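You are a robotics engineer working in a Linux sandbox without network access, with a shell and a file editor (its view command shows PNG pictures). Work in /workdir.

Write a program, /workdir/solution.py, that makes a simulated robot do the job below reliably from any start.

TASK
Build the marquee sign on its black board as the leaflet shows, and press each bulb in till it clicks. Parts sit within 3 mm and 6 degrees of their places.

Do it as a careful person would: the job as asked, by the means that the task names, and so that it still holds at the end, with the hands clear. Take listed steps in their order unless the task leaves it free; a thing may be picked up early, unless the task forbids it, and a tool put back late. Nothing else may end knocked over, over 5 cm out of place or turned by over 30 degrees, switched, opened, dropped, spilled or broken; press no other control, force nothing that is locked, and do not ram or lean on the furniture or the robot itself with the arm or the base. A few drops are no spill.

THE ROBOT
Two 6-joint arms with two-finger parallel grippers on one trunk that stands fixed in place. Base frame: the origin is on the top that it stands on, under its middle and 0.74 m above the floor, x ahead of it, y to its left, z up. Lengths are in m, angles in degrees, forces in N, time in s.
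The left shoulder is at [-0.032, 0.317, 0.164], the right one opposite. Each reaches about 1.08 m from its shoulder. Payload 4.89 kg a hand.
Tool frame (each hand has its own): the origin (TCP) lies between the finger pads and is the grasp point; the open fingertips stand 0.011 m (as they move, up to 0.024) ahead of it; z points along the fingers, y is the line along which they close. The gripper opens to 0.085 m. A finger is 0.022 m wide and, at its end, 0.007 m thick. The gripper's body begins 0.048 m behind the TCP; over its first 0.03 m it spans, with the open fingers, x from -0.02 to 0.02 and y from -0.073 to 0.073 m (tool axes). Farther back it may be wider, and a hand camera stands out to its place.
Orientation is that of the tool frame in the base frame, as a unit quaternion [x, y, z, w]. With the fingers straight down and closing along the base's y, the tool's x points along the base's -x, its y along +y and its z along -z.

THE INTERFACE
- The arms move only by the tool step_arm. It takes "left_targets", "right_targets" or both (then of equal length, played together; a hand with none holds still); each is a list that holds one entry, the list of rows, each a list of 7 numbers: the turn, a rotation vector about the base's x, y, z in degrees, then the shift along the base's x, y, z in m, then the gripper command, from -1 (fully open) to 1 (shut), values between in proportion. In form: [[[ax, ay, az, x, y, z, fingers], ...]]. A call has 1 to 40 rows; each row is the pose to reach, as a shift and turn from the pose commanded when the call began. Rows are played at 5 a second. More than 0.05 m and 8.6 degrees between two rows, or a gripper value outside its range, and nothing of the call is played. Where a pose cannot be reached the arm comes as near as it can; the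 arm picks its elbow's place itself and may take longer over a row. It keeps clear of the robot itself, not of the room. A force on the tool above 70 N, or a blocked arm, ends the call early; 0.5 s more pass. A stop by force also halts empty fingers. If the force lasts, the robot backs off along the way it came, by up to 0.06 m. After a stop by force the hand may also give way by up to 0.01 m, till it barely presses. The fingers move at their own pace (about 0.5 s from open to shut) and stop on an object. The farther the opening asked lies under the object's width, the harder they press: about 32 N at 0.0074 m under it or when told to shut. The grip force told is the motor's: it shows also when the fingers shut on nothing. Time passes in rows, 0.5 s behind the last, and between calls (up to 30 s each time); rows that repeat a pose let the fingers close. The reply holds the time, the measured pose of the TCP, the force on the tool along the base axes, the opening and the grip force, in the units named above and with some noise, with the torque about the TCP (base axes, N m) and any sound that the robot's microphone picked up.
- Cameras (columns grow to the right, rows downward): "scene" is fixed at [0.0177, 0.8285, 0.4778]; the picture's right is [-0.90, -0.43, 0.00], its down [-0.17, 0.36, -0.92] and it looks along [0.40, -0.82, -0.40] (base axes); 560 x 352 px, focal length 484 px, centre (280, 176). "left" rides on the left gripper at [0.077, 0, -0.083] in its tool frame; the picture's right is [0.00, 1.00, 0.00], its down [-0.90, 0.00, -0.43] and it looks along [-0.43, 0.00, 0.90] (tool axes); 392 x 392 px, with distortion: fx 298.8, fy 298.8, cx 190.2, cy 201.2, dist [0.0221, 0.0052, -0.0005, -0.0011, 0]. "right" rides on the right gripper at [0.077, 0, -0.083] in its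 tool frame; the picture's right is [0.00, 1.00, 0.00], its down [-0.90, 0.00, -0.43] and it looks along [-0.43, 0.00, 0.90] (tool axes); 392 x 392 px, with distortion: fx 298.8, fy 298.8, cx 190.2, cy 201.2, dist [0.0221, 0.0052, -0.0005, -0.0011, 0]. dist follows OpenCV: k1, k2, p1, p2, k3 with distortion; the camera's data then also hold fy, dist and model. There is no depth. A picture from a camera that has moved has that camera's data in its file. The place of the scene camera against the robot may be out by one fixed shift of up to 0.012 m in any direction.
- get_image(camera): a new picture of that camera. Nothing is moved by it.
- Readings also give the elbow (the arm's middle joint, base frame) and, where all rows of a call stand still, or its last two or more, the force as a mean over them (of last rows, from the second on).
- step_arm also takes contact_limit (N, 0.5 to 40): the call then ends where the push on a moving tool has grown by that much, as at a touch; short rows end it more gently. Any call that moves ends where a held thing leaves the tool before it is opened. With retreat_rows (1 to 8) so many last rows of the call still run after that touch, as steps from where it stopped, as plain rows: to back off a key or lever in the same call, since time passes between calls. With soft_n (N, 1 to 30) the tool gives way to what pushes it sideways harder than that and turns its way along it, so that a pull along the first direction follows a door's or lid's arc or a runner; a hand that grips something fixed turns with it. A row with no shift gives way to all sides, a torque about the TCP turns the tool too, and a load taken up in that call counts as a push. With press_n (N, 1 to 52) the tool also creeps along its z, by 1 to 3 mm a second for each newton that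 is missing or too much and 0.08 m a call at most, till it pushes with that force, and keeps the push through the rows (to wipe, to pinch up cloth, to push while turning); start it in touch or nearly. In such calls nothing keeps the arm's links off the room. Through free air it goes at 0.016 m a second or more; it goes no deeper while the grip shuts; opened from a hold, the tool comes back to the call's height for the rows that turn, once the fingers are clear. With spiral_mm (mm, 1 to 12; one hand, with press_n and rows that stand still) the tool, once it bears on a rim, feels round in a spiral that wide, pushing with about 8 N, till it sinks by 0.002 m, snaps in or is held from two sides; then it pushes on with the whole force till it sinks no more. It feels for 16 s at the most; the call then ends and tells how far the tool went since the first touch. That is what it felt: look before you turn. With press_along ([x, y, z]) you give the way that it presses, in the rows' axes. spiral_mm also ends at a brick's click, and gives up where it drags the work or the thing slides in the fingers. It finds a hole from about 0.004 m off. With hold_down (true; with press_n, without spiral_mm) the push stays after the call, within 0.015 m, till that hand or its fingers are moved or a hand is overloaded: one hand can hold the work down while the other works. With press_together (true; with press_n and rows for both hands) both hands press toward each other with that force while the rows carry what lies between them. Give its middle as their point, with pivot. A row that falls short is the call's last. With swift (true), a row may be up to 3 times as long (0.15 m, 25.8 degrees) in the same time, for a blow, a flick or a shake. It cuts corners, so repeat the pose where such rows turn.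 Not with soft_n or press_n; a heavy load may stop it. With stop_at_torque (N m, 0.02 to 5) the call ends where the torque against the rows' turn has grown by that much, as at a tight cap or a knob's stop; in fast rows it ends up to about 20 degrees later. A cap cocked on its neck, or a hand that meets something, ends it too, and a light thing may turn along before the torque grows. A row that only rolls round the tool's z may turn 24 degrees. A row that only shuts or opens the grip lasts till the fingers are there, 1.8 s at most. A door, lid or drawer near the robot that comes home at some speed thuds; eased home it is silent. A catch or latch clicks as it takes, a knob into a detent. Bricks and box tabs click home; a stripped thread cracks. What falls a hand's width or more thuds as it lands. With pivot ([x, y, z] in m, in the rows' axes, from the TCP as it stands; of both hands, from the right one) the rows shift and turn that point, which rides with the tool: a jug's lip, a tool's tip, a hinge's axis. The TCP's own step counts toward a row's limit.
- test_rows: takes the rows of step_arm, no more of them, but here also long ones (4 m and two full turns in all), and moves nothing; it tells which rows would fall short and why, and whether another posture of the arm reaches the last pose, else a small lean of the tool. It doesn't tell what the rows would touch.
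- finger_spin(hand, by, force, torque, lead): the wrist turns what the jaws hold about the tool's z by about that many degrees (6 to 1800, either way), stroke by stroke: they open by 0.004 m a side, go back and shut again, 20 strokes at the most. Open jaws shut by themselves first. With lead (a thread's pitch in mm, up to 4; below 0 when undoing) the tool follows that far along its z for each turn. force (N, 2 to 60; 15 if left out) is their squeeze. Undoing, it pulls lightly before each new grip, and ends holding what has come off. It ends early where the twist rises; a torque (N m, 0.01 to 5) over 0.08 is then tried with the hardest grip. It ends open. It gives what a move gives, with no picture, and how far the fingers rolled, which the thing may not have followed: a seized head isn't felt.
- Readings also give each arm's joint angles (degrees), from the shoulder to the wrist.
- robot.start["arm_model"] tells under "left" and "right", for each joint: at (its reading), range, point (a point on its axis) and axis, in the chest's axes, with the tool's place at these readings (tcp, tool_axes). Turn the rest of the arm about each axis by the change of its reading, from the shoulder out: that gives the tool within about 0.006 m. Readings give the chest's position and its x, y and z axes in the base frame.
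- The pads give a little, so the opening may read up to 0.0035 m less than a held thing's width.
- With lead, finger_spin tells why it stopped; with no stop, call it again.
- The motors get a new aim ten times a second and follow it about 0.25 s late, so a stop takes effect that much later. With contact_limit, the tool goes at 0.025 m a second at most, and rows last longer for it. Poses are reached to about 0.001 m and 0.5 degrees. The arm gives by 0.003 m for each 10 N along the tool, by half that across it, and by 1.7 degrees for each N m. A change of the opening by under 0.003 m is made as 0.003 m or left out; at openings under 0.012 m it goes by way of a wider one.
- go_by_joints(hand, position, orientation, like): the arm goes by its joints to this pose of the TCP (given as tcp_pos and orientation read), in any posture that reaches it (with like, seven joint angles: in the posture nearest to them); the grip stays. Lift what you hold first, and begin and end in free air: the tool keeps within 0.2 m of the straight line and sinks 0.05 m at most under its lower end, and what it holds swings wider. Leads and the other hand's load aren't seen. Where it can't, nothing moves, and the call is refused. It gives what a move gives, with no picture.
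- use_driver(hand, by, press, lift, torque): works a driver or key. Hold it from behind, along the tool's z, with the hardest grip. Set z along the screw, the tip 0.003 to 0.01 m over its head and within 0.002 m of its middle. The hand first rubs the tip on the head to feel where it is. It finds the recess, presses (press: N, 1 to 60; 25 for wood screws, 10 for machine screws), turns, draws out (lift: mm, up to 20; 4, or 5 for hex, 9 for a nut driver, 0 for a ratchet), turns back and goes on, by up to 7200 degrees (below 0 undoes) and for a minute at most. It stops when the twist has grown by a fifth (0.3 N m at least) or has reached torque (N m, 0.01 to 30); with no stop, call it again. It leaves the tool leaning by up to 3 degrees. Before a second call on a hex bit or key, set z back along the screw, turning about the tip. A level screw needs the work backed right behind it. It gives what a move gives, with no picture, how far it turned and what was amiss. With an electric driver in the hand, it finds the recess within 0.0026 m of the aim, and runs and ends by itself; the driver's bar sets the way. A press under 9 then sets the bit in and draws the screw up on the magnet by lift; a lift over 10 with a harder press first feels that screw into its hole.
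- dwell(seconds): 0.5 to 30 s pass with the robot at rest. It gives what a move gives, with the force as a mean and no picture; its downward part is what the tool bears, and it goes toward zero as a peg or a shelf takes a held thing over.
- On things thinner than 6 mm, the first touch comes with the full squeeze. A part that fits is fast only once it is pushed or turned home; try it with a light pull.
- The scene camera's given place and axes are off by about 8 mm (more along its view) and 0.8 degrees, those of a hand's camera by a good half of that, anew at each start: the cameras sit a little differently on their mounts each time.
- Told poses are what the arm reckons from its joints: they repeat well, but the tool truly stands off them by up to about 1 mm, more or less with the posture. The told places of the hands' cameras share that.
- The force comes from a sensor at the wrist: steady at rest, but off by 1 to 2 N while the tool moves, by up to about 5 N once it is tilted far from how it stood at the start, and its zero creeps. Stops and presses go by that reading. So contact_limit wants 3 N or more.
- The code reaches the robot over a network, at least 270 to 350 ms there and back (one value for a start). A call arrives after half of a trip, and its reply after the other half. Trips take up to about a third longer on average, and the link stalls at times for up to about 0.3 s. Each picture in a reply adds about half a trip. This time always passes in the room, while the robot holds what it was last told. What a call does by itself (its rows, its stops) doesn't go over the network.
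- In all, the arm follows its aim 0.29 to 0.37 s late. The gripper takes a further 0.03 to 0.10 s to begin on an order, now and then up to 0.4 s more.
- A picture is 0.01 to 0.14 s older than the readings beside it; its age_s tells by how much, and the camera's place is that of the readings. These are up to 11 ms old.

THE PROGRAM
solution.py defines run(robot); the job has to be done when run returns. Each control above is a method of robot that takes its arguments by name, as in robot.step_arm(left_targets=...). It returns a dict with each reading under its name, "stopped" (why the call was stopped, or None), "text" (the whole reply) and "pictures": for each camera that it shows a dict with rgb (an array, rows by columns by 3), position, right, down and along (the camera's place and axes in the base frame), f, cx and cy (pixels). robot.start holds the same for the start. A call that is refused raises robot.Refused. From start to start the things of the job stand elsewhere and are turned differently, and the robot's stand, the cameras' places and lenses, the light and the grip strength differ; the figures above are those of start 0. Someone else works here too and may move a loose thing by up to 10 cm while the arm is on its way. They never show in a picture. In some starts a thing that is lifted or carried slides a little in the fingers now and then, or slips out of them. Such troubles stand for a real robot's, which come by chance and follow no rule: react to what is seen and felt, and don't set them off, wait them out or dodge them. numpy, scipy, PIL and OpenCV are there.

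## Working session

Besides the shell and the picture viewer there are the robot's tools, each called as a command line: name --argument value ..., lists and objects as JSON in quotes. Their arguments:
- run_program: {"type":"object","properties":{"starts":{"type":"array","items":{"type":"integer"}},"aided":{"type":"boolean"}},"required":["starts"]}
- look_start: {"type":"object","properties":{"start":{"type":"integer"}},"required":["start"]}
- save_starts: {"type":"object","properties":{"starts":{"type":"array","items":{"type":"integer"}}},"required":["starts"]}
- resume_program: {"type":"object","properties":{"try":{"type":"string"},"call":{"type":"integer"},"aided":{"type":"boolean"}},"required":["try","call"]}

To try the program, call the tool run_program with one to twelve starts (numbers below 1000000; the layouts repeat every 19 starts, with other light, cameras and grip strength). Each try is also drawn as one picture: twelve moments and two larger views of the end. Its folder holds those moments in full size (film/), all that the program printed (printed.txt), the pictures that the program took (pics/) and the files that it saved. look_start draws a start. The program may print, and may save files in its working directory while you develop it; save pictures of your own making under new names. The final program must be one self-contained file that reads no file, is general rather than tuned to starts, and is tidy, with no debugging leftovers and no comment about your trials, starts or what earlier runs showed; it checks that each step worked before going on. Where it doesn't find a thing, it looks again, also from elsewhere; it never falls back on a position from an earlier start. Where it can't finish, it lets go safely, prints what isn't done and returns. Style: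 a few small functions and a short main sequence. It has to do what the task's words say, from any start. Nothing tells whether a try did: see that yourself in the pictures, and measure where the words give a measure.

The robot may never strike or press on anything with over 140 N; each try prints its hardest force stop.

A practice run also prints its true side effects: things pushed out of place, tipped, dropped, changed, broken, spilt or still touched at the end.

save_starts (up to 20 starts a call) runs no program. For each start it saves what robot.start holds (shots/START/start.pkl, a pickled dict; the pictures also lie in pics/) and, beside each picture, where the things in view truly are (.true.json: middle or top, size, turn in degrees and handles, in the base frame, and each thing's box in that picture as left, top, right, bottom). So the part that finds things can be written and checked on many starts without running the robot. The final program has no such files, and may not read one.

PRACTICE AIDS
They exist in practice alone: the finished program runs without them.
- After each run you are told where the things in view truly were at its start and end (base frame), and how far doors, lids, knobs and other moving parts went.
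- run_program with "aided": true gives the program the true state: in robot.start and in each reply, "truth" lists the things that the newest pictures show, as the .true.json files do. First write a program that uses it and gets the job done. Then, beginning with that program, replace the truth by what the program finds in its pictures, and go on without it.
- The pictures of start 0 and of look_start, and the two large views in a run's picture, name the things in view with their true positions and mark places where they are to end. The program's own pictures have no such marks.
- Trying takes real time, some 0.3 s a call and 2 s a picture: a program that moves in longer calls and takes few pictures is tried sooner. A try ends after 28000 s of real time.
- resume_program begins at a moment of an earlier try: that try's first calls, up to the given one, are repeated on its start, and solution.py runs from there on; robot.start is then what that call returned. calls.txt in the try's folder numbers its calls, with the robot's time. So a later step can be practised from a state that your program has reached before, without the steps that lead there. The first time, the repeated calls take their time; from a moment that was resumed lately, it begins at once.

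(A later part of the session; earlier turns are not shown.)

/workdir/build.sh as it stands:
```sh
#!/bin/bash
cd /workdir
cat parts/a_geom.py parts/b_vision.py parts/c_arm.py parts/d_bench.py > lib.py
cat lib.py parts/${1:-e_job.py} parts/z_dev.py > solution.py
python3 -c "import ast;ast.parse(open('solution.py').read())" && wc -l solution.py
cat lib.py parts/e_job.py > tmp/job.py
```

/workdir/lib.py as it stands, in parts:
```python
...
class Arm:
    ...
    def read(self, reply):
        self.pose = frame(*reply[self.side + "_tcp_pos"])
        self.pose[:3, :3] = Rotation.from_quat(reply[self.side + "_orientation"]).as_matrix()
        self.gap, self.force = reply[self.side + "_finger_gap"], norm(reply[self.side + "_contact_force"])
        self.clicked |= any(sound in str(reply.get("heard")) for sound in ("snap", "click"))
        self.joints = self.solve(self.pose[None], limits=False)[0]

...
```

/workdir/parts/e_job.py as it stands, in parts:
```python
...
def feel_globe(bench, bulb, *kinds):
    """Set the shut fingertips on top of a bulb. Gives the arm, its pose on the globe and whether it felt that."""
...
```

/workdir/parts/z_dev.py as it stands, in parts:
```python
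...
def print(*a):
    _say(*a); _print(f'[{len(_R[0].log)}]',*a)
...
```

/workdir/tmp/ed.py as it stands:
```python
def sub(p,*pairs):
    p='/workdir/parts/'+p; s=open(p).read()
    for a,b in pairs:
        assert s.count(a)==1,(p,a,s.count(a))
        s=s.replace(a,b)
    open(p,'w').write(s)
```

```bash
cd /workdir/runs; for d in 032*; do echo $d $(grep -c "heard snap" $d/trace.txt) $(grep -c push_on_globe $d/trace.txt) $(grep "stop:" $d/trace.txt | grep -v "heard snap" | wc -l) $(grep -c SHORT $d/trace.txt) $(grep -c "press 12 {'soft_n': 2}" $d/trace.txt) $(grep -c roll_out $d/trace.txt); done; grep -h "press 12 {'soft_n': 2}" -B1 -A4 03[12]*/trace.txt | cut -c1-140; cd ..; cat tmp/final.py
```

```text
032_start182 12 0 0 0 0 0
032_start183 12 0 0 0 0 0
032_start184 12 0 1 0 0 0
032_start187 12 0 0 0 0 0
032_start188 12 0 0 0 0 0
032_start189 12 0 0 0 0 0
032_start190 12 0 0 0 0 0
032_start192 12 0 0 0 0 1
032_start193 12 0 0 0 0 0
032_start194 12 0 0 0 1 0
032_start195 12 0 0 0 0 0
032_start196 12 0 0 0 1 1
[148]    press 12  from 9.9 to 6.2 lateral [-0.8  2. ] gap 0.0252 clicked False
[149]    press 12 {'soft_n': 2} from 6.2 to 6.0 lateral [-1.   1.9] gap 0.0252 clicked False
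[150]    stop:  | heard snap
[150]    press 19  from 6.0 to -0.1 lateral [-0.3  0.8] gap 0.0248 clicked True
[150] let_go [0.4192 0.0626 0.055 ] [118.1  -0.1  -0.5] gap 0.0248
[152] set_bulb 3
--
[109]    press 12  from 10.9 to 6.4 lateral [ 2.9 -1.3] gap 0.0244 clicked False
[110]    press 12 {'soft_n': 2} from 6.4 to 6.3 lateral [ 2.8 -1.5] gap 0.0244 clicked False
[111]    stop:  | heard snap
[111]    press 19  from 6.3 to -0.4 lateral [0.2 0.6] gap 0.0244 clicked True
[111] let_go [ 0.4296 -0.0328  0.054 ] [-28.4  -0.5  -0. ] gap 0.0244
[113] set_bulb 1
--
[142]    press 12  from 9.4 to 6.2 lateral [ 3.  -0.7] gap 0.0248 clicked False
[143]    press 12 {'soft_n': 2} from 6.2 to 6.1 lateral [ 2.9 -0.9] gap 0.0248 clicked False
[144]    stop:  | heard snap
[144]    press 19  from 6.1 to -0.4 lateral [0.2 0.1] gap 0.0248 clicked True
[144] let_go [ 0.3421 -0.0956  0.0548] [-19.9  -0.7   0.3] gap 0.0248
[146] set_bulb 3
--
[335]    press 12  from 10.2 to 6.4 lateral [1.4 2.7] gap 0.0252 clicked False
[336]    press 12 {'soft_n': 2} from 6.4 to 6.3 lateral [1.4 2.8] gap 0.0252 clicked False
[337]    stop:  | heard snap
[337]    press 19  from 6.3 to -0.4 lateral [0.4 0.2] gap 0.0252 clicked True
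[337] let_go [0.1822 0.0219 0.0542] [77.1 -0.2 -0.5] gap 0.0252
[339] set_bulb 10
"""Build the marquee sign: the three letters onto the board's posts, then a bulb into each post.

Lengths are in metres, poses are 4 x 4 matrices in the base frame.
"""
import contextlib
import copy
import itertools
from collections import namedtuple

import cv2
import numpy as np
from scipy.optimize import least_squares
from scipy.spatial.transform import Rotation


class Retry(Exception):
    """A step did not work; what it needs has to be looked at again."""


class GiveUp(Exception):
    """The job cannot be finished."""


# ---------------------------------------------------------------- poses

def frame(x=0.0, y=0.0, z=0.0, yaw=0.0, pitch=0.0):
    """The pose at x, y, z, turned about z and then about its own y (degrees)."""
    pose = np.eye(4)
    pose[:3, :3] = Rotation.from_euler("ZY", [yaw, pitch], degrees=True).as_matrix()
    pose[:3, 3] = x, y, z
    return pose


def offset(step):
    """The pose made of a shift and a rotation vector (radians)."""
    pose = frame(*step[:3])
    pose[:3, :3] = Rotation.from_rotvec(step[3:]).as_matrix()
    return pose


def put(pose, points):
    """Points of a pose's (or of several poses') own frame in the outer frame."""
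    return points @ np.swapaxes(pose[..., :3, :3], -1, -2) + pose[..., None, :3, 3]


def put_balls(poses, balls):
    """The same for balls, which are rows of x, y, z and radius."""
    points = put(poses, balls[:, :3])
    return np.concatenate([points, np.broadcast_to(balls[:, 3:], points.shape[:-1] + (1,))], -1)


def raised(pose, height):
    return frame(z=height) @ pose


def flattened(pose, height):
    """The level pose at that height which is nearest to a pose."""
    return frame(*pose[:2, 3], height, bearing(pose[:2, 0]))


def bearing(vector):
    return np.degrees(np.arctan2(vector[1], vector[0]))


def between(start, goal):
    """The shift and the rotation vector (degrees) from one pose to another, in base axes."""
    turn = Rotation.from_matrix(goal[:3, :3] @ start[:3, :3].T)
    return goal[:3, 3] - start[:3, 3], turn.as_rotvec(degrees=True)


def close_to(one, other, metres, degrees):
    shift, turn = between(one, other)
    return norm(shift) < metres and norm(turn) < degrees


def line(start, goal, metres=0.04, degrees=7.0):
    """Poses in small steps on the straight way to the goal."""
    shift, turn = between(start, goal)
    count = 1 + int(max(norm(shift) / metres, norm(turn) / degrees))
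    poses = np.array([offset([0, 0, 0, *np.radians(turn) * (k + 1) / count]) @ start for k in range(count)])
    poses[:, :3, 3] = start[:3, 3] + np.outer(np.arange(1, count + 1) / count, shift)
    return poses


def norm(vectors):
    return np.linalg.norm(vectors, axis=-1)


def unit(vectors):
    return vectors / (norm(vectors)[..., None] + 1e-12)


inverse = np.linalg.inv
UP = np.array([0.0, 0.0, 1.0])
DOWN = frame(pitch=180)


# ---------------------------------------------------------------- the parts

# Weights of red, green and blue that bring a colour out, and the share of the brightness it then has.
COLOURS = {
    "orange": ((1.0, -1.25, 0.0), 0.3),
    "purple": ((0.0, -1.0, 1.0), 0.45),
    "green": ((-0.556, 1.0, -0.444), 0.35),
    "wood": ((1.0, 0.0, -1.0), 0.25),
    "brass": ((0.0, 0.69, -1.0), 0.2),
    "white": ((0.33, 0.33, 0.33), None),
    "black": ((-0.33, -0.33, -0.33), None),
    "any": ((0.0, 0.0, 0.0), None),
}


class Shape:
    """A flat patch of one colour, made of rounded boxes (x, y, half length, half width, radius)."""

    def __init__(self, colour, solids, cuts=(), spacing=0.004):
        self.colour, self.solids, self.cuts = colour, solids, cuts
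        self.half = np.max([(abs(x) + hx, abs(y) + hy) for x, y, hx, hy, _ in solids], axis=0)
        self.edges = self.trace(spacing)

    def distance(self, points):
        """How far points lie outside the patch; negative inside."""
        def box(x, y, half_x, half_y, radius):
            out = np.abs(points[..., :2] - (x, y)) - (half_x - radius, half_y - radius)
            return norm(np.maximum(out, 0)) + np.minimum(out.max(-1), 0) - radius
        return np.max([np.min([box(*b) for b in self.solids], axis=0), *(-box(*b) for b in self.cuts)], axis=0)

    def trace(self, spacing, pixel=0.00025):
        """The outline as short segments that have the patch on their left."""
        xs, ys = (np.arange(-half - 0.001, half + 0.001, pixel) for half in self.half)
        inside = self.distance(np.dstack(np.meshgrid(xs, ys))) < pixel / 2
        edges = []
        for loop in cv2.findContours(inside.astype(np.uint8), cv2.RETR_LIST, cv2.CHAIN_APPROX_NONE)[0]:
            loop = np.c_[xs[loop[::-1, 0, 0]], ys[loop[::-1, 0, 1]], np.zeros(len(loop))]
            picks = np.linspace(0, len(loop), max(16, int(len(loop) * pixel / spacing)), endpoint=False)
            edges.append(loop[(picks.astype(int)[:, None] + (-3, 3)) % len(loop)])
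        return np.concatenate(edges)


def disc(x, y, radius):
    return x, y, radius, radius, radius


BOARD = 0.017           # thickness of the board
PLATE = 0.018           # thickness of the letters and of the bulbs' rack
POST = 0.020            # height of the posts over the board
GLOBE = 0.0128          # radius of a bulb's globe
COLLAR = 0.018          # from the globe's middle to the collar's underside
STEM = 0.030            # from the globe's middle to the stem's tip
LYING = 82              # tilt of a bulb that lies on its side
LOW = 0.012             # and the height of its globe's middle

# The letters in the leaflet's order, with their places along the board, their holes and outlines.
PLACES = {"orange": -0.11, "purple": 0.0, "green": 0.11}
B_HOLES = [(-0.0335, 0.047), (-0.0335, -0.047), (0.0335, 0.027), (0.0335, -0.027)]
O_HOLES = [(-0.0335, 0.0), (0.0, 0.0485), (0.0, -0.0485), (0.0335, 0.0)]
HOLES = {"orange": B_HOLES, "purple": O_HOLES, "green": O_HOLES}
B_OUTLINE = ([(-0.01375, 0, 0.03375, 0.0625, 0)] + [(0, y, 0.0475, 0.0375, 0.033) for y in (-0.025, 0.025)],
             [(0, y, 0.020, 0.0135, 0.0105) for y in (-0.0253, 0.0253)] + [disc(*h, 0.0087) for h in B_HOLES])
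O_OUTLINE = ([(0, 0, 0.0475, 0.0625, 0.044)],
             [(0, 0, 0.020, 0.0345, 0.019)] + [disc(*h, 0.0087) for h in O_HOLES])
POSTS = np.array([(PLACES[name] + x, y, POST) for name in PLACES for x, y in HOLES[name]])
RACK_HOLES = np.array([(x, y, 0.0) for x in (-0.087, -0.029, 0.029, 0.087) for y in (-0.058, 0.0, 0.058)])


class Part:
    """A flat part. Its frame lies in the middle of its top; it is searched for at the given height."""
    turns = range(0, 180, 3)      # at which it is searched for
    twists = (0,)                 # about its x, in radians, from which a doubtful fit is begun again

    def __init__(self, name, height, patches, details):
        self.name, self.height, self.patches, self.details = name, height, patches, details
        self.play = np.array([0.01, 0.01, 5e-4, 1e-3, 1e-3, 0.1])
        self.pose = None

    def edges(self, eye):
        return [(shape.edges, shape.colour) for shape in self.details]

    def covers(self, point):
        return self.patches[0].distance(put(inverse(self.pose), point[None]))[0] < 0

    def blocks(self):
        """The part as an obstacle: (pose of the top, half length, half width, radius) of each solid."""
        return [(self.pose @ frame(x, y), hx, hy, 0.0) for x, y, hx, hy, _ in self.patches[0].solids]


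class Letter(Part):
    turns = range(0, 360, 4)
    slip = np.outer((1, 5), (0.004, 0.004, 0.003, 0.08, 0.08, 0.08))      # its usual and utmost play in the fingers
    balls = np.array([(x, y, -PLATE / 2, 0.015) for x in np.linspace(-0.038, 0.038, 5)
                      for y in np.linspace(-0.053, 0.053, 6)])

    def __init__(self, colour):
        self.round = HOLES[colour] is O_HOLES
        shape = Shape(colour, *(O_OUTLINE if self.round else B_OUTLINE))
        super().__init__(colour + " letter", 0.03, [shape], [shape])
        self.play = np.array([0.01, 0.01, 0.01, 0.2, 0.2, 0.1])
        self.homes = np.array([frame(PLACES[colour], 0, PLATE, yaw) for yaw in (0, 180)[:1 + self.round]])


class Board(Part):
    """The black board, known by the white line round it and by those posts that have no bulb yet."""

    def __init__(self):
        border = Shape("white", [(0, 0, 0.171, 0.081, 0)], [(0, 0, 0.169, 0.079, 0)], spacing=0.008)
        super().__init__("board", BOARD, [Shape("black", [(0, 0, 0.175, 0.085, 0.005)])], [border])
        self.rim = Shape("white", [disc(0, 0, 0.007)], [disc(0, 0, 0.0042)]).edges
        self.rim[norm(self.rim) < 0.005] -= 0.0006 * UP       # the bore's mouth is bevelled
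        self.filled = set()       # the posts to which a bulb has been brought

    def edges(self, eye):
        return super().edges(eye) + [(self.rim + POSTS[post], "white")
                                     for post in range(len(POSTS)) if post not in self.filled]

    def seat(self, post):
        """The pose of a bulb that is home in a post."""
        return self.pose @ frame(*POSTS[post] + COLLAR * UP)


class Rack(Part):
    """The wooden plate in and round which the bulbs stand and lie."""

    def __init__(self):
        slab = Shape("wood", [(0, 0, 0.12, 0.09, 0.006)])
        super().__init__("rack", PLATE, [slab], [slab])

    def edges(self, eye):
        """Its outline: at the foot of the sides that face the eye, else at their top."""
        edges = self.details[0].edges
        facing = np.cross(eye - edges[:, 0], edges[:, 1] - edges[:, 0])[:, 2] > 0
        return [(edges - PLATE * UP * facing[:, None, None], "wood")]


class Leaflet(Part):
    """The leaflet on its stand, which faces the robot, known by the coloured letters in its two last pictures."""
    turns = range(-45, 46, 3)

    def __init__(self):
        pictures = {"orange": ((0.034, 0.036), (0.027, -0.097)), "purple": ((0.031, 0.0), (0.027, -0.1365)),
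                    "green": ((0.027, -0.035), (0.027, -0.176))}
        patches = [Shape(colour, [(x, y, 0.013, 0.017, 0.008) for x, y in at]) for colour, at in pictures.items()]
        super().__init__("leaflet", 0.041, patches, [])

    def blocks(self):
        """The sloping sheet, and the wall behind its stand."""
        sheet = self.pose @ frame(z=-self.height, pitch=-55) @ frame(x=0.16)
        return [(sheet, 0.165, 0.21, 0.006), (frame(self.pose[0, 3] + 0.19, pitch=-90), 9.0, 9.0, 0.0)]


class Bulb:
    """A bulb. Its frame lies in the globe's middle, with z away from the stem."""
    name = "bulb"
    twists = (0, -0.17, 0.17, -0.34, 0.34)
    slip = np.array([(3e-4, 5e-4, 0.0015, 0.1, 0.01, 1e-4), (0.0013, 0.001, 0.01, 1.0, 0.1, 1e-4)])
    balls = np.array([(0, 0, 0, GLOBE), (0, 0, -0.016, 0.0098), (0, 0, -0.023, 0.004), (0, 0, -0.027, 0.004)])
    outline = Shape("any", [disc(0, 0, GLOBE), (-0.014, 0, 0.004, 0.0094, 0), (-0.022, 0, 0.008, 0.0037, 0.0036)],
                    spacing=0.0005).edges[:, 0]       # of a lying one from above, with the stem toward -x

    def __init__(self, pose):
        self.upright = pose[2, 2] > 0.8       # then its stem is mostly hidden
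        self.pose = pose if self.upright else frame(*pose[:3, 3], bearing(pose[:2, 2]), LYING)
        # A lying bulb's own x points down: it shifts along y and z and turns about x.
        self.play = np.array([0.004, 0.004, 3e-4, 0.01, 0.01, 1e-4] if self.upright
                             else [2e-4, 0.006, 0.006, 0.3, 0.01, 1e-4])

    def edges(self, eye):
        """The outlines of globe, collar and stem that show from the eye's place."""
        sight = unit(eye)
        side = unit(np.cross(UP, sight + (1e-6, 0, 0)))
        front = np.cross(side, UP)

        def arc(centre, radius, second, first_angle, last_angle, count):
            angles = np.radians(np.linspace(first_angle, last_angle, count)[:, None, None] + [[-0.5], [0.5]]
                                * np.sign([last_angle - first_angle]))
            return centre + radius * (np.cos(angles) * side + np.sin(angles) * second)

        def flanks(radius, top, bottom):
            heights = np.linspace(top, bottom, 5)[:, None, None] + [[-1e-4], [1e-4]]
            right = heights * UP + radius * side
            return np.concatenate([right, (right - 2 * radius * side)[:, ::-1]])

        def unhidden(edges):
            point, way = edges[:, 0], unit(eye - edges[:, 0])
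            ahead = np.maximum(-(point * way).sum(1, keepdims=True), 0)
            return edges[norm(point + ahead * way) > GLOBE - 3e-4]

        shrink = GLOBE / norm(eye)
        limb = arc(sight * GLOBE * shrink, GLOBE * np.sqrt(1 - shrink ** 2), np.cross(sight, side), 0, 351, 40)
        collar = np.concatenate([arc(-COLLAR * UP, 0.0094, front * np.sign(eye[2] + COLLAR), 155, 25, 12),
                                 arc(-0.0106 * UP, 0.0073, front, 35, 145, 8), flanks(0.0094, -0.0143, -0.0175)])
        in_hand = norm(eye) < 0.125       # then the letters, which are tinted much like brass, lie behind it
        edges = [(limb[limb[:, 0, 2] > -0.009], "any"), (unhidden(collar), "any" if in_hand else "brass")]
        if abs(sight[2]) < 0.5 and not self.upright:
            edges.append((flanks(0.0037, -0.0225, -0.0265), "any"))
        return edges
< truncated lines 336-1054 >
...=0))
        plans += [Plan(value, arm, thing, pose, width, spare) for value, pose in zip(eases, poses) if value > 0]
    misses = dict.fromkeys(bench.arms, 0)
    for plan in sorted(plans, key=lambda plan: -plan.ease):
        hover = thing.pose @ plan.grip @ frame(z=-0.045)
        if misses[plan.arm] < 12 and bench.ways(plan.arm, hover, plan.width + plan.spare):
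            return plan
        misses[plan.arm] += 1
    return None


def choose(bench, choices, homes=()):
    """Of things with a kind of grips each, the plan for the first that is easy enough, else for the easiest."""
    plans = []
    for plan in filter(None, (plan_grip(bench, thing, grips, homes) for thing, grips in choices)):
        if plan.ease > (0.0025 if slanted(plan) else 0.0035):
            return plan
        plans.append(plan)
    return max(plans, key=lambda plan: plan.ease, default=None)


def plan_bulb(bench, bulbs):
    """The bulb to take next and how: if possible in a slanted grip, else from above, to lay it down elsewhere."""
    bulbs = sorted(bulbs, key=lambda bulb: -bulb.pose[2, 3])
    return choose(bench, [(bulb, slanted_grips(bulb.upright)) for bulb in bulbs]
                  + [(bulb, grips) for grips in overhead_grips() for bulb in bulbs if not bulb.upright])


# ---------------------------------------------------------------- taking, bringing and letting go

def take(bench, plan, view):
    """Take a thing that a view has just shown, after a second look from close by."""
    _, arm, thing, grip, width, spare = plan
    bench.failed.append(thing.pose @ grip)
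    views = [view] if view.arm is arm else list(bench.views_of([thing.pose[:2, 3]], 0.22, arms=[arm]))
    bench.travel(arm, thing.pose @ grip @ frame(z=-0.045), width + spare)
    match = refit(thing, thing.pose, [*views, bench.look(arm)], thing.play, 10 * thing.play, (6, 4, 3, 2))
    if match.share < 0.45:
        raise Retry(f"the {thing.name} is no longer where it was")
    thing.pose, goal = match.pose, match.pose @ grip
    if arm.room(goal[None], width + spare, bench.blocks(but=thing))[0] < 0.0003:
        raise Retry(f"there is no room for the fingers round the {thing.name}")
    arm.touch(goal @ frame(z=-0.032), goal, 5)
    if close_to(arm.pose, goal, 0.003, 3):
        arm.set_fingers(0.0)
    if arm.opening or not -0.0045 < arm.gap - width < 0.003:
        arm.set_fingers(width + spare)
        arm.go(goal @ frame(z=-0.045))
        raise Retry(f"the fingers did not get hold of the {thing.name}")
    arm.thing, arm.held = thing, inverse(arm.pose) @ thing.pose
    arm.go(raised(arm.pose, 0.03))
    arm.check_hold()
    bench.failed.pop()


def easiest(bench, arm, places, bonus=0.0):
    """Of several places for what a hand holds, the one where it is easiest to let go."""
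    tools = places @ inverse(arm.held)
    eases = ease(bench, arm, arm.thing, tools, arm.gap, 0.01)
    for best in np.argsort(-(eases + bonus)):
        if eases[best] > 0 and bench.ways(arm, raised(tools[best], 0.05)):
            return places[best]
    raise Retry(f"there is no room to put the {arm.thing.name}")


def look_past(bench, arm):
    """Look how a thing lies in the hand, and at the board behind it. Gives the board's pose in that picture."""
    arm.check_hold()
    view = bench.look(arm)
    held = refit(arm.thing, arm.pose @ arm.held, [view], *arm.thing.slip, (20, 14, 8, 4, 2, 2))
    hiding = [put_balls(held.pose, arm.thing.balls)] + [put_balls(bench.board.seat(post), Bulb.balls[:2])
                                                        for post in bench.board.filled]
    board = fit(bench.board, bench.board.pose, [view.without(np.vstack(hiding))],
                np.array([0.002, 0.002, 0.002, 0.005, 0.005, 0.01]), (6, 4, 3, 2))
    if held.share < 0.4:
        raise Retry(f"the {arm.thing.name} does not show in the hand as it should")
    if board.count > 40 and board.share < 0.3:
        raise Retry("the board is no longer where it was")
    if board.count > 100 and board.share > 0.6:
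        bench.place(bench.board, board.pose)
    arm.held = inverse(arm.pose) @ held.pose
    return board.pose


def bring(bench, arm, homes, clear):
    """Bring what a hand holds to that far above one of its homes. Gives the tool's pose with the thing at home."""
    for _ in range(3):
        held, home = arm.held, inverse(bench.board.pose) @ easiest(bench, arm, bench.board.pose @ homes)
        bench.travel(arm, raised(bench.board.pose @ home @ inverse(held), 0.05))
        goal = look_past(bench, arm) @ home @ inverse(arm.held)
        if close_to(held, arm.held, 0.006, 7):
            break
    for _ in range(3):
        if arm.touch(raised(goal, clear + 0.015), raised(goal, clear), 6):
            raise Retry("the hand met something over the board")
        goal = look_past(bench, arm) @ home @ inverse(arm.held)
        if close_to(arm.pose, raised(goal, clear), 0.004, 4):
            return goal
    raise Retry(f"the {arm.thing.name} does not stay put in the fingers")


def let_go(arm):
    arm.set_fingers(arm.gap + 0.01)
    arm.thing.pose, arm.thing = arm.pose @ arm.held, None
    arm.go(arm.pose @ frame(z=-0.035))


def free_places(bench, bulb):
    """Places to lay a bulb on and beside the rack, and how easily a slanted grip takes it from there."""
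    spots = [(x, y, LOW) for x in (-0.058, 0, 0.058) for y in (-0.029, 0.029)] + [
        (x, y, LOW - PLATE) for x in (-0.17, 0, 0.17) for y in (-0.14, 0, 0.14) if x or y]
    places = bench.rack.pose @ np.array([frame(*spot, yaw, LYING) for spot in spots for yaw in range(0, 360, 30)])
    places = places[room_over(put_balls(places, Bulb.balls), bench.blocks(but=bulb)) > -0.002]
    (grip, width), = slanted_grips(upright=False)
    eases = np.max([ease(bench, arm, bulb, places @ grip, width, 0.012) for arm in bench.arms], axis=0)
    return places, eases + 0.001 * (places[:, 2, 3] > PLATE)


def lay_down(bench, arm):
    """Lay a letter back where it was taken, or a bulb where there is room round it."""
    thing = arm.thing
    places, bonus = free_places(bench, thing) if isinstance(thing, Bulb) else (thing.pose[None], 0.0)
    goal = easiest(bench, arm, raised(places, 0.003), bonus) @ inverse(arm.held)
    bench.travel(arm, raised(goal, 0.05))
    arm.touch(raised(goal, 0.017), raised(goal, -0.006), 4)
    let_go(arm)
    if isinstance(thing, Bulb):
        bench.bulbs[bench.bulbs.index(thing)] = Bulb(thing.pose)


def empty_hands(bench):
    """Lay down what a hand still holds. What it has lost is taken to lie below it, or to stand in a post there."""
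    for arm in bench.arms:
        if arm.thing and arm.gap > 0.003:
            arm.go(raised(arm.pose, 0.03))
            lay_down(bench, arm)
        elif arm.thing:
            lost, arm.thing = arm.thing, None
            lost.pose = flattened(arm.pose @ arm.held, BOARD + POST)
            if lost in bench.bulbs:
                bench.bulbs.remove(lost)
                bench.board.filled |= set(np.flatnonzero(norm(put(bench.board.pose, POSTS) - lost.pose[:3, 3]) < 0.01))


def recover(bench):
    empty_hands(bench)
    for part in (bench.board, bench.rack):
        bench.spot_bulbs(bench.inspect(part, 0.33))


# ---------------------------------------------------------------- the job

def move_letter(bench, letter, view):
    """Take a letter, set it over its posts and let it go."""
    plan = choose(bench, [(letter, grips) for grips in letter_grips(letter)], bench.board.pose @ letter.homes)
    if plan is None:
        raise Retry(f"no hand can take the {letter.name}")
    take(bench, plan, view)
    arm = plan.arm
    goal = bring(bench, arm, letter.homes, POST + 0.007)
    arm.touch(raised(goal, POST + 0.004), raised(goal, -0.002), 8)
    if arm.above(goal) > 0.001:
        arm.press(12, soft_n=3)
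    if arm.above(goal) > POST - 0.004:
        arm.press(12, spiral_mm=4)
    arm.check_hold()
    if arm.above(goal) > 0.006:
        raise Retry(f"the {letter.name} did not go over its posts")
    let_go(arm)


def set_letter(bench, letter):
    """Move a letter until a close look shows it flat on the board at its place."""
    for _ in range(3):
        view = bench.inspect(letter, 0.22)
        if bench.board.covers(letter.pose[:3, 3]) and bench.track(bench.board, view):
            if any(close_to(letter.pose, bench.board.pose @ home, 0.004, 7) for home in letter.homes):
                letter.pose = flattened(letter.pose, BOARD + PLATE)
                return bench.mounted.append(letter)
        move_letter(bench, letter, view)
    raise Retry(f"the {letter.name} does not sit right")


def feel_globe(bench, bulb, *kinds):
    """Set the shut fingertips on top of a bulb. Gives the arm, its pose on the globe and whether it felt that."""
    plan = choose(bench, [(bulb, [pinches(inverse(bulb.pose) @ raised(np.array(tips), GLOBE + 0.01), 0.0, 0.0)])
                          for tips in kinds])
    if plan is None:
        raise Retry("no hand can reach the bulb")
    arm, goal = plan.arm, raised(bulb.pose @ plan.grip, -0.01)
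    bench.travel(arm, raised(goal, 0.045), 0.0)
    return arm, goal, arm.touch(raised(goal, 0.015), raised(goal, -0.004), 4)


def roll_out(bench, bulb):
    """Roll a bulb away from what it lies against."""
    sides = [frame(*bulb.pose[:3, 3], bearing(bulb.pose[:2, 1]) + yaw) for yaw in (0, 180)]
    beside = bench.blocks(but=bulb)[1:]
    side = max(sides, key=lambda side: room_over(put_balls(side @ frame(0.012), Bulb.balls[:1]), beside))
    flat = [side @ frame(-0.006, yaw=yaw) for yaw in (0, 180)]
    on_edge = [tip @ offset([0, 0.006 * way, 0.003, 0.45 * way, 0, 0]) for tip in flat for way in (-1, 1)]
    arm, goal, felt = feel_globe(bench, bulb, flat, on_edge)
    if felt:
        arm.follow(line(arm.pose, frame(*0.026 * side[:3, 0]) @ arm.pose, 0.003), press_n=4, press_along=[0, 0, -1])
    arm.go(raised(arm.pose, 0.045))
    bench.failed.clear()


def next_bulb(bench):
    """Choose a bulb, first any that has fallen on the board, and look at it. Gives a plan to take it and the view."""
    search = itertools.chain(*(bench.lookouts(0.3, bench.rack.pose[:3, 3], lean) for lean in (0, 35)))
    for _ in range(3 * len(LOOKOUTS)):
        if not bench.bulbs:
            view = next(search, None)
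            if view is None:
                break
            if bench.track(bench.rack, view):
                bench.spot_bulbs(view)
            continue
        due = [bulb for bulb in bench.bulbs if bench.board.covers(bulb.pose[:3, 3])] or bench.bulbs
        rough = plan_bulb(bench, due)
        spot = (rough.thing if rough else due[0]).pose[:3, 3]
        view = bench.look_at(spot, 0.22)
        if bench.track(bench.rack, view):
            bench.spot_bulbs(view)
            near = [bulb for bulb in bench.bulbs if norm(bulb.pose[:3, 3] - spot) < 0.025]
            plan = plan_bulb(bench, near)
            stuck = not (plan or rough) or sum(norm(tool[:3, 3] - spot) < 0.025 for tool in bench.failed) > 1
            if stuck and near and not near[0].upright:
                roll_out(bench, near[0])
            elif plan:
                return plan, view
    raise Retry("no bulb is to be found where a hand can take it")


def fetch_bulb(bench):
    """Take a bulb in a slanted grip, if need be after laying it down in the open. Gives the arm that holds it."""
    for _ in range(5):
        plan, view = next_bulb(bench)
        take(bench, plan, view)
        arm, bulb = plan.arm, plan.thing
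        bulb.upright, arm.held = False, arm.held @ frame(yaw=bearing(plan.grip[:2, 2]))
        if slanted(plan):
            return arm
        bench.failed += [bulb.pose @ grips[0] for grips, _ in slanted_grips(upright=False)]
        lay_down(bench, arm)
    raise Retry("no bulb lies so that it can be taken for the sign")


def enter_bore(bench, arm, post):
    """Set the stem into a post. If it bears on the rim, try along the line of sight, which a picture tells least."""
    homes = np.array([frame(*POSTS[post] + COLLAR * UP, yaw) for yaw in range(0, 360, 15)])
    clear = STEM - COLLAR + 0.004
    for miss in (0, 0.003, 0, -0.003, 0.0055, -0.0055):
        goal = bring(bench, arm, homes, clear + 0.003)
        aim = frame(*miss * unit((goal @ arm.held - goal @ CAMERA)[:3, 3] * (1, 1, 0))) @ goal
        bench.board.filled.add(post)
        arm.touch(raised(aim, clear), raised(aim, 0.004), 4)
        arm.press(12)
        arm.check_hold()
        if -0.003 < arm.above(goal) < 0.007:
            return goal
        arm.go(raised(aim, 0.03))
        bench.board.filled.remove(post)
    raise Retry("the stem did not find its post")


def press_home(arm, goal, tries):
    """Press till the bulb clicks. A tilted one will not, so each try is a force with a step ahead and one aside."""
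    for force, ahead, aside in tries:
        if not arm.clicked:
            arm.press(force, frame(*ahead * np.cross(goal[:3, 1], UP) + aside * goal[:3, 1]) @ goal)


def push_on_globe(bench, post):
    """Feel with the shut fingertips whether a bulb stands in a post, and if so, press it home."""
    bulb = Bulb(bench.board.seat(post))
    arm, goal, standing = feel_globe(bench, bulb, [bulb.pose @ frame(yaw=yaw) for yaw in range(0, 360, 30)])
    arm.clicked = False
    if arm.above(goal) > 0.0015:
        press_home(arm, goal, [(32, 0, 0), (32, 0.002, 0), (32, 0, 0.002), (32, -0.002, 0), (32, 0, -0.002)])
    proud = arm.above(goal) > 0.0015 and not arm.clicked
    arm.go(raised(goal, 0.045))
    if proud:
        raise Retry("the bulb does not go home")
    return standing


def set_bulb(bench, post):
    if post in bench.board.filled:
        if push_on_globe(bench, post):
            return
        bench.board.filled.remove(post)
    arm = fetch_bulb(bench)
    arm.clicked = False
    goal = enter_bore(bench, arm, post)
    press_home(arm, goal, [(19, 0, 0), (23, 0, 0), (21, 0.0016, 0), (21, -0.0016, 0)])
    bench.bulbs.remove(arm.thing)
    let_go(arm)
    if not arm.clicked:
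        raise Retry("the bulb did not click")


def withdraw(bench):
    """Set down what is still held and take both hands up and away."""
    with contextlib.suppress(Retry):
        empty_hands(bench)
    for arm in (bench.active, bench.other(bench.active)):
        if arm.thing:
            arm.touch(arm.pose, raised(arm.pose, -arm.pose[2, 3]), 4)
            let_go(arm)
        with contextlib.suppress(Retry):
            bench.travel(arm, arm.rests[0], WIDE)


def run(robot):
    bench = Bench(robot)
    try:
        survey(bench)
        for letter in bench.letters:
            attempt(bench, set_letter, letter, recover)
        for post in range(len(POSTS)):
            attempt(bench, set_bulb, post, recover)
        print("The sign is built.")
    except GiveUp as trouble:
        letters, bulbs = len(bench.letters) - len(bench.mounted), len(POSTS) - len(bench.board.filled)
        print(f"Not done, as {trouble}: {letters} letters and {bulbs} bulbs are left.")
    withdraw(bench)
```

```bash
cd /workdir; cat lib.py parts/e_job.py > tmp/fin.py; python3 - <<'E'
import ast,re,collections
s=open('/workdir/tmp/fin.py').read()
print(len(s.split('\n')),[i+1 for i,l in enumerate(s.split('\n')) if len(l)>120 or l!=l.rstrip()])
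t=ast.parse(s)
names=collections.Counter()
for n in ast.walk(t):
    if isinstance(n,ast.Name) and isinstance(n.ctx,ast.Load): names[n.id]+=1
    if isinstance(n,ast.Attribute) and isinstance(n.ctx,ast.Load): names[n.attr]+=1
for n in ast.walk(t):
    if isinstance(n,(ast.FunctionDef,ast.ClassDef)) and not names[n.name]: print('unused def',n.name)
    if isinstance(n,ast.Name) and isinstance(n.ctx,ast.Store) and not names[n.id] and n.id!='_': print('unused var',n.id,n.lineno)
    if isinstance(n,ast.Attribute) and isinstance(n.ctx,ast.Store) and not names[n.attr]: print('unused attr',n.attr,n.lineno)
    if isinstance(n,ast.FunctionDef):
        used={m.id for m in ast.walk(n) if isinstance(m,ast.Name) and isinstance(m.ctx,ast.Load)}
        for a in n.args.args:
            if a.arg not in used and a.arg!='self': print('unused arg',n.name,a.arg)
        for m in ast.walk(n):
            if isinstance(m,ast.Name) and isinstance(m.ctx,ast.Store) and m.id not in used and m.id!='_': print('unused local',n.name,m.id)
L=sorted(((n.end_lineno-n.lineno+1,n.name) for n in ast.walk(t) if isinstance(n,ast.FunctionDef)),reverse=True); print(len(L),L[:10])
print(re.findall(r'truth|open\(|pickle|debug|TODO|start \d',s))
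print([m.start() for m in re.finditer(r'\n\n\n\n',s)], [s[:m.start()].count('\n') for m in re.finditer(r'[^\n]\n\n?# -----',s)])
E
python3 -m pyflakes tmp/fin.py 2>&1 | head; python3 -m pycodestyle --max-line-length=120 tmp/fin.py 2>&1 | head
```

```text
1369 []
unused local roll_out goal
unused def run
unused arg edges eye
130 [(30, 'route'), (30, 'edges'), (28, 'calibrate'), (26, 'posture'), (25, 'next_bulb'), (24, 'fit'), (23, 'take'), (22, 'match_edges'), (22, 'locate'), (20, 'solve')]
[]
[] []
python3.13: No module named pyflakes
python3.13: No module named pycodestyle
```

```bash
cd /workdir/tmp; python3 - <<'E'
from ed import sub
sub('e_job.py',("arm, goal, felt = feel_globe(bench, bulb, flat, on_edge)","arm, _, felt = feel_globe(bench, bulb, flat, on_edge)"))
E
cd ..; ./build.sh; cat lib.py parts/e_job.py > solution.py; cp solution.py tmp/final_v1.py; wc -l solution.py; grep -c "_say\|pickle" solution.py; tail -14 solution.py
```

```text
1452 solution.py
1368 solution.py
0

def run(robot):
    bench = Bench(robot)
    try:
        survey(bench)
        for letter in bench.letters:
            attempt(bench, set_letter, letter, recover)
        for post in range(len(POSTS)):
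            attempt(bench, set_bulb, post, recover)
        print("The sign is built.")
    except (GiveUp, Retry, robot.Refused) as trouble:
        letters, bulbs = len(bench.letters) - len(bench.mounted), len(POSTS) - len(bench.board.filled)
        print(f"Not done, as {trouble}: {letters} letters and {bulbs} bulbs are left.")
    withdraw(bench)
```

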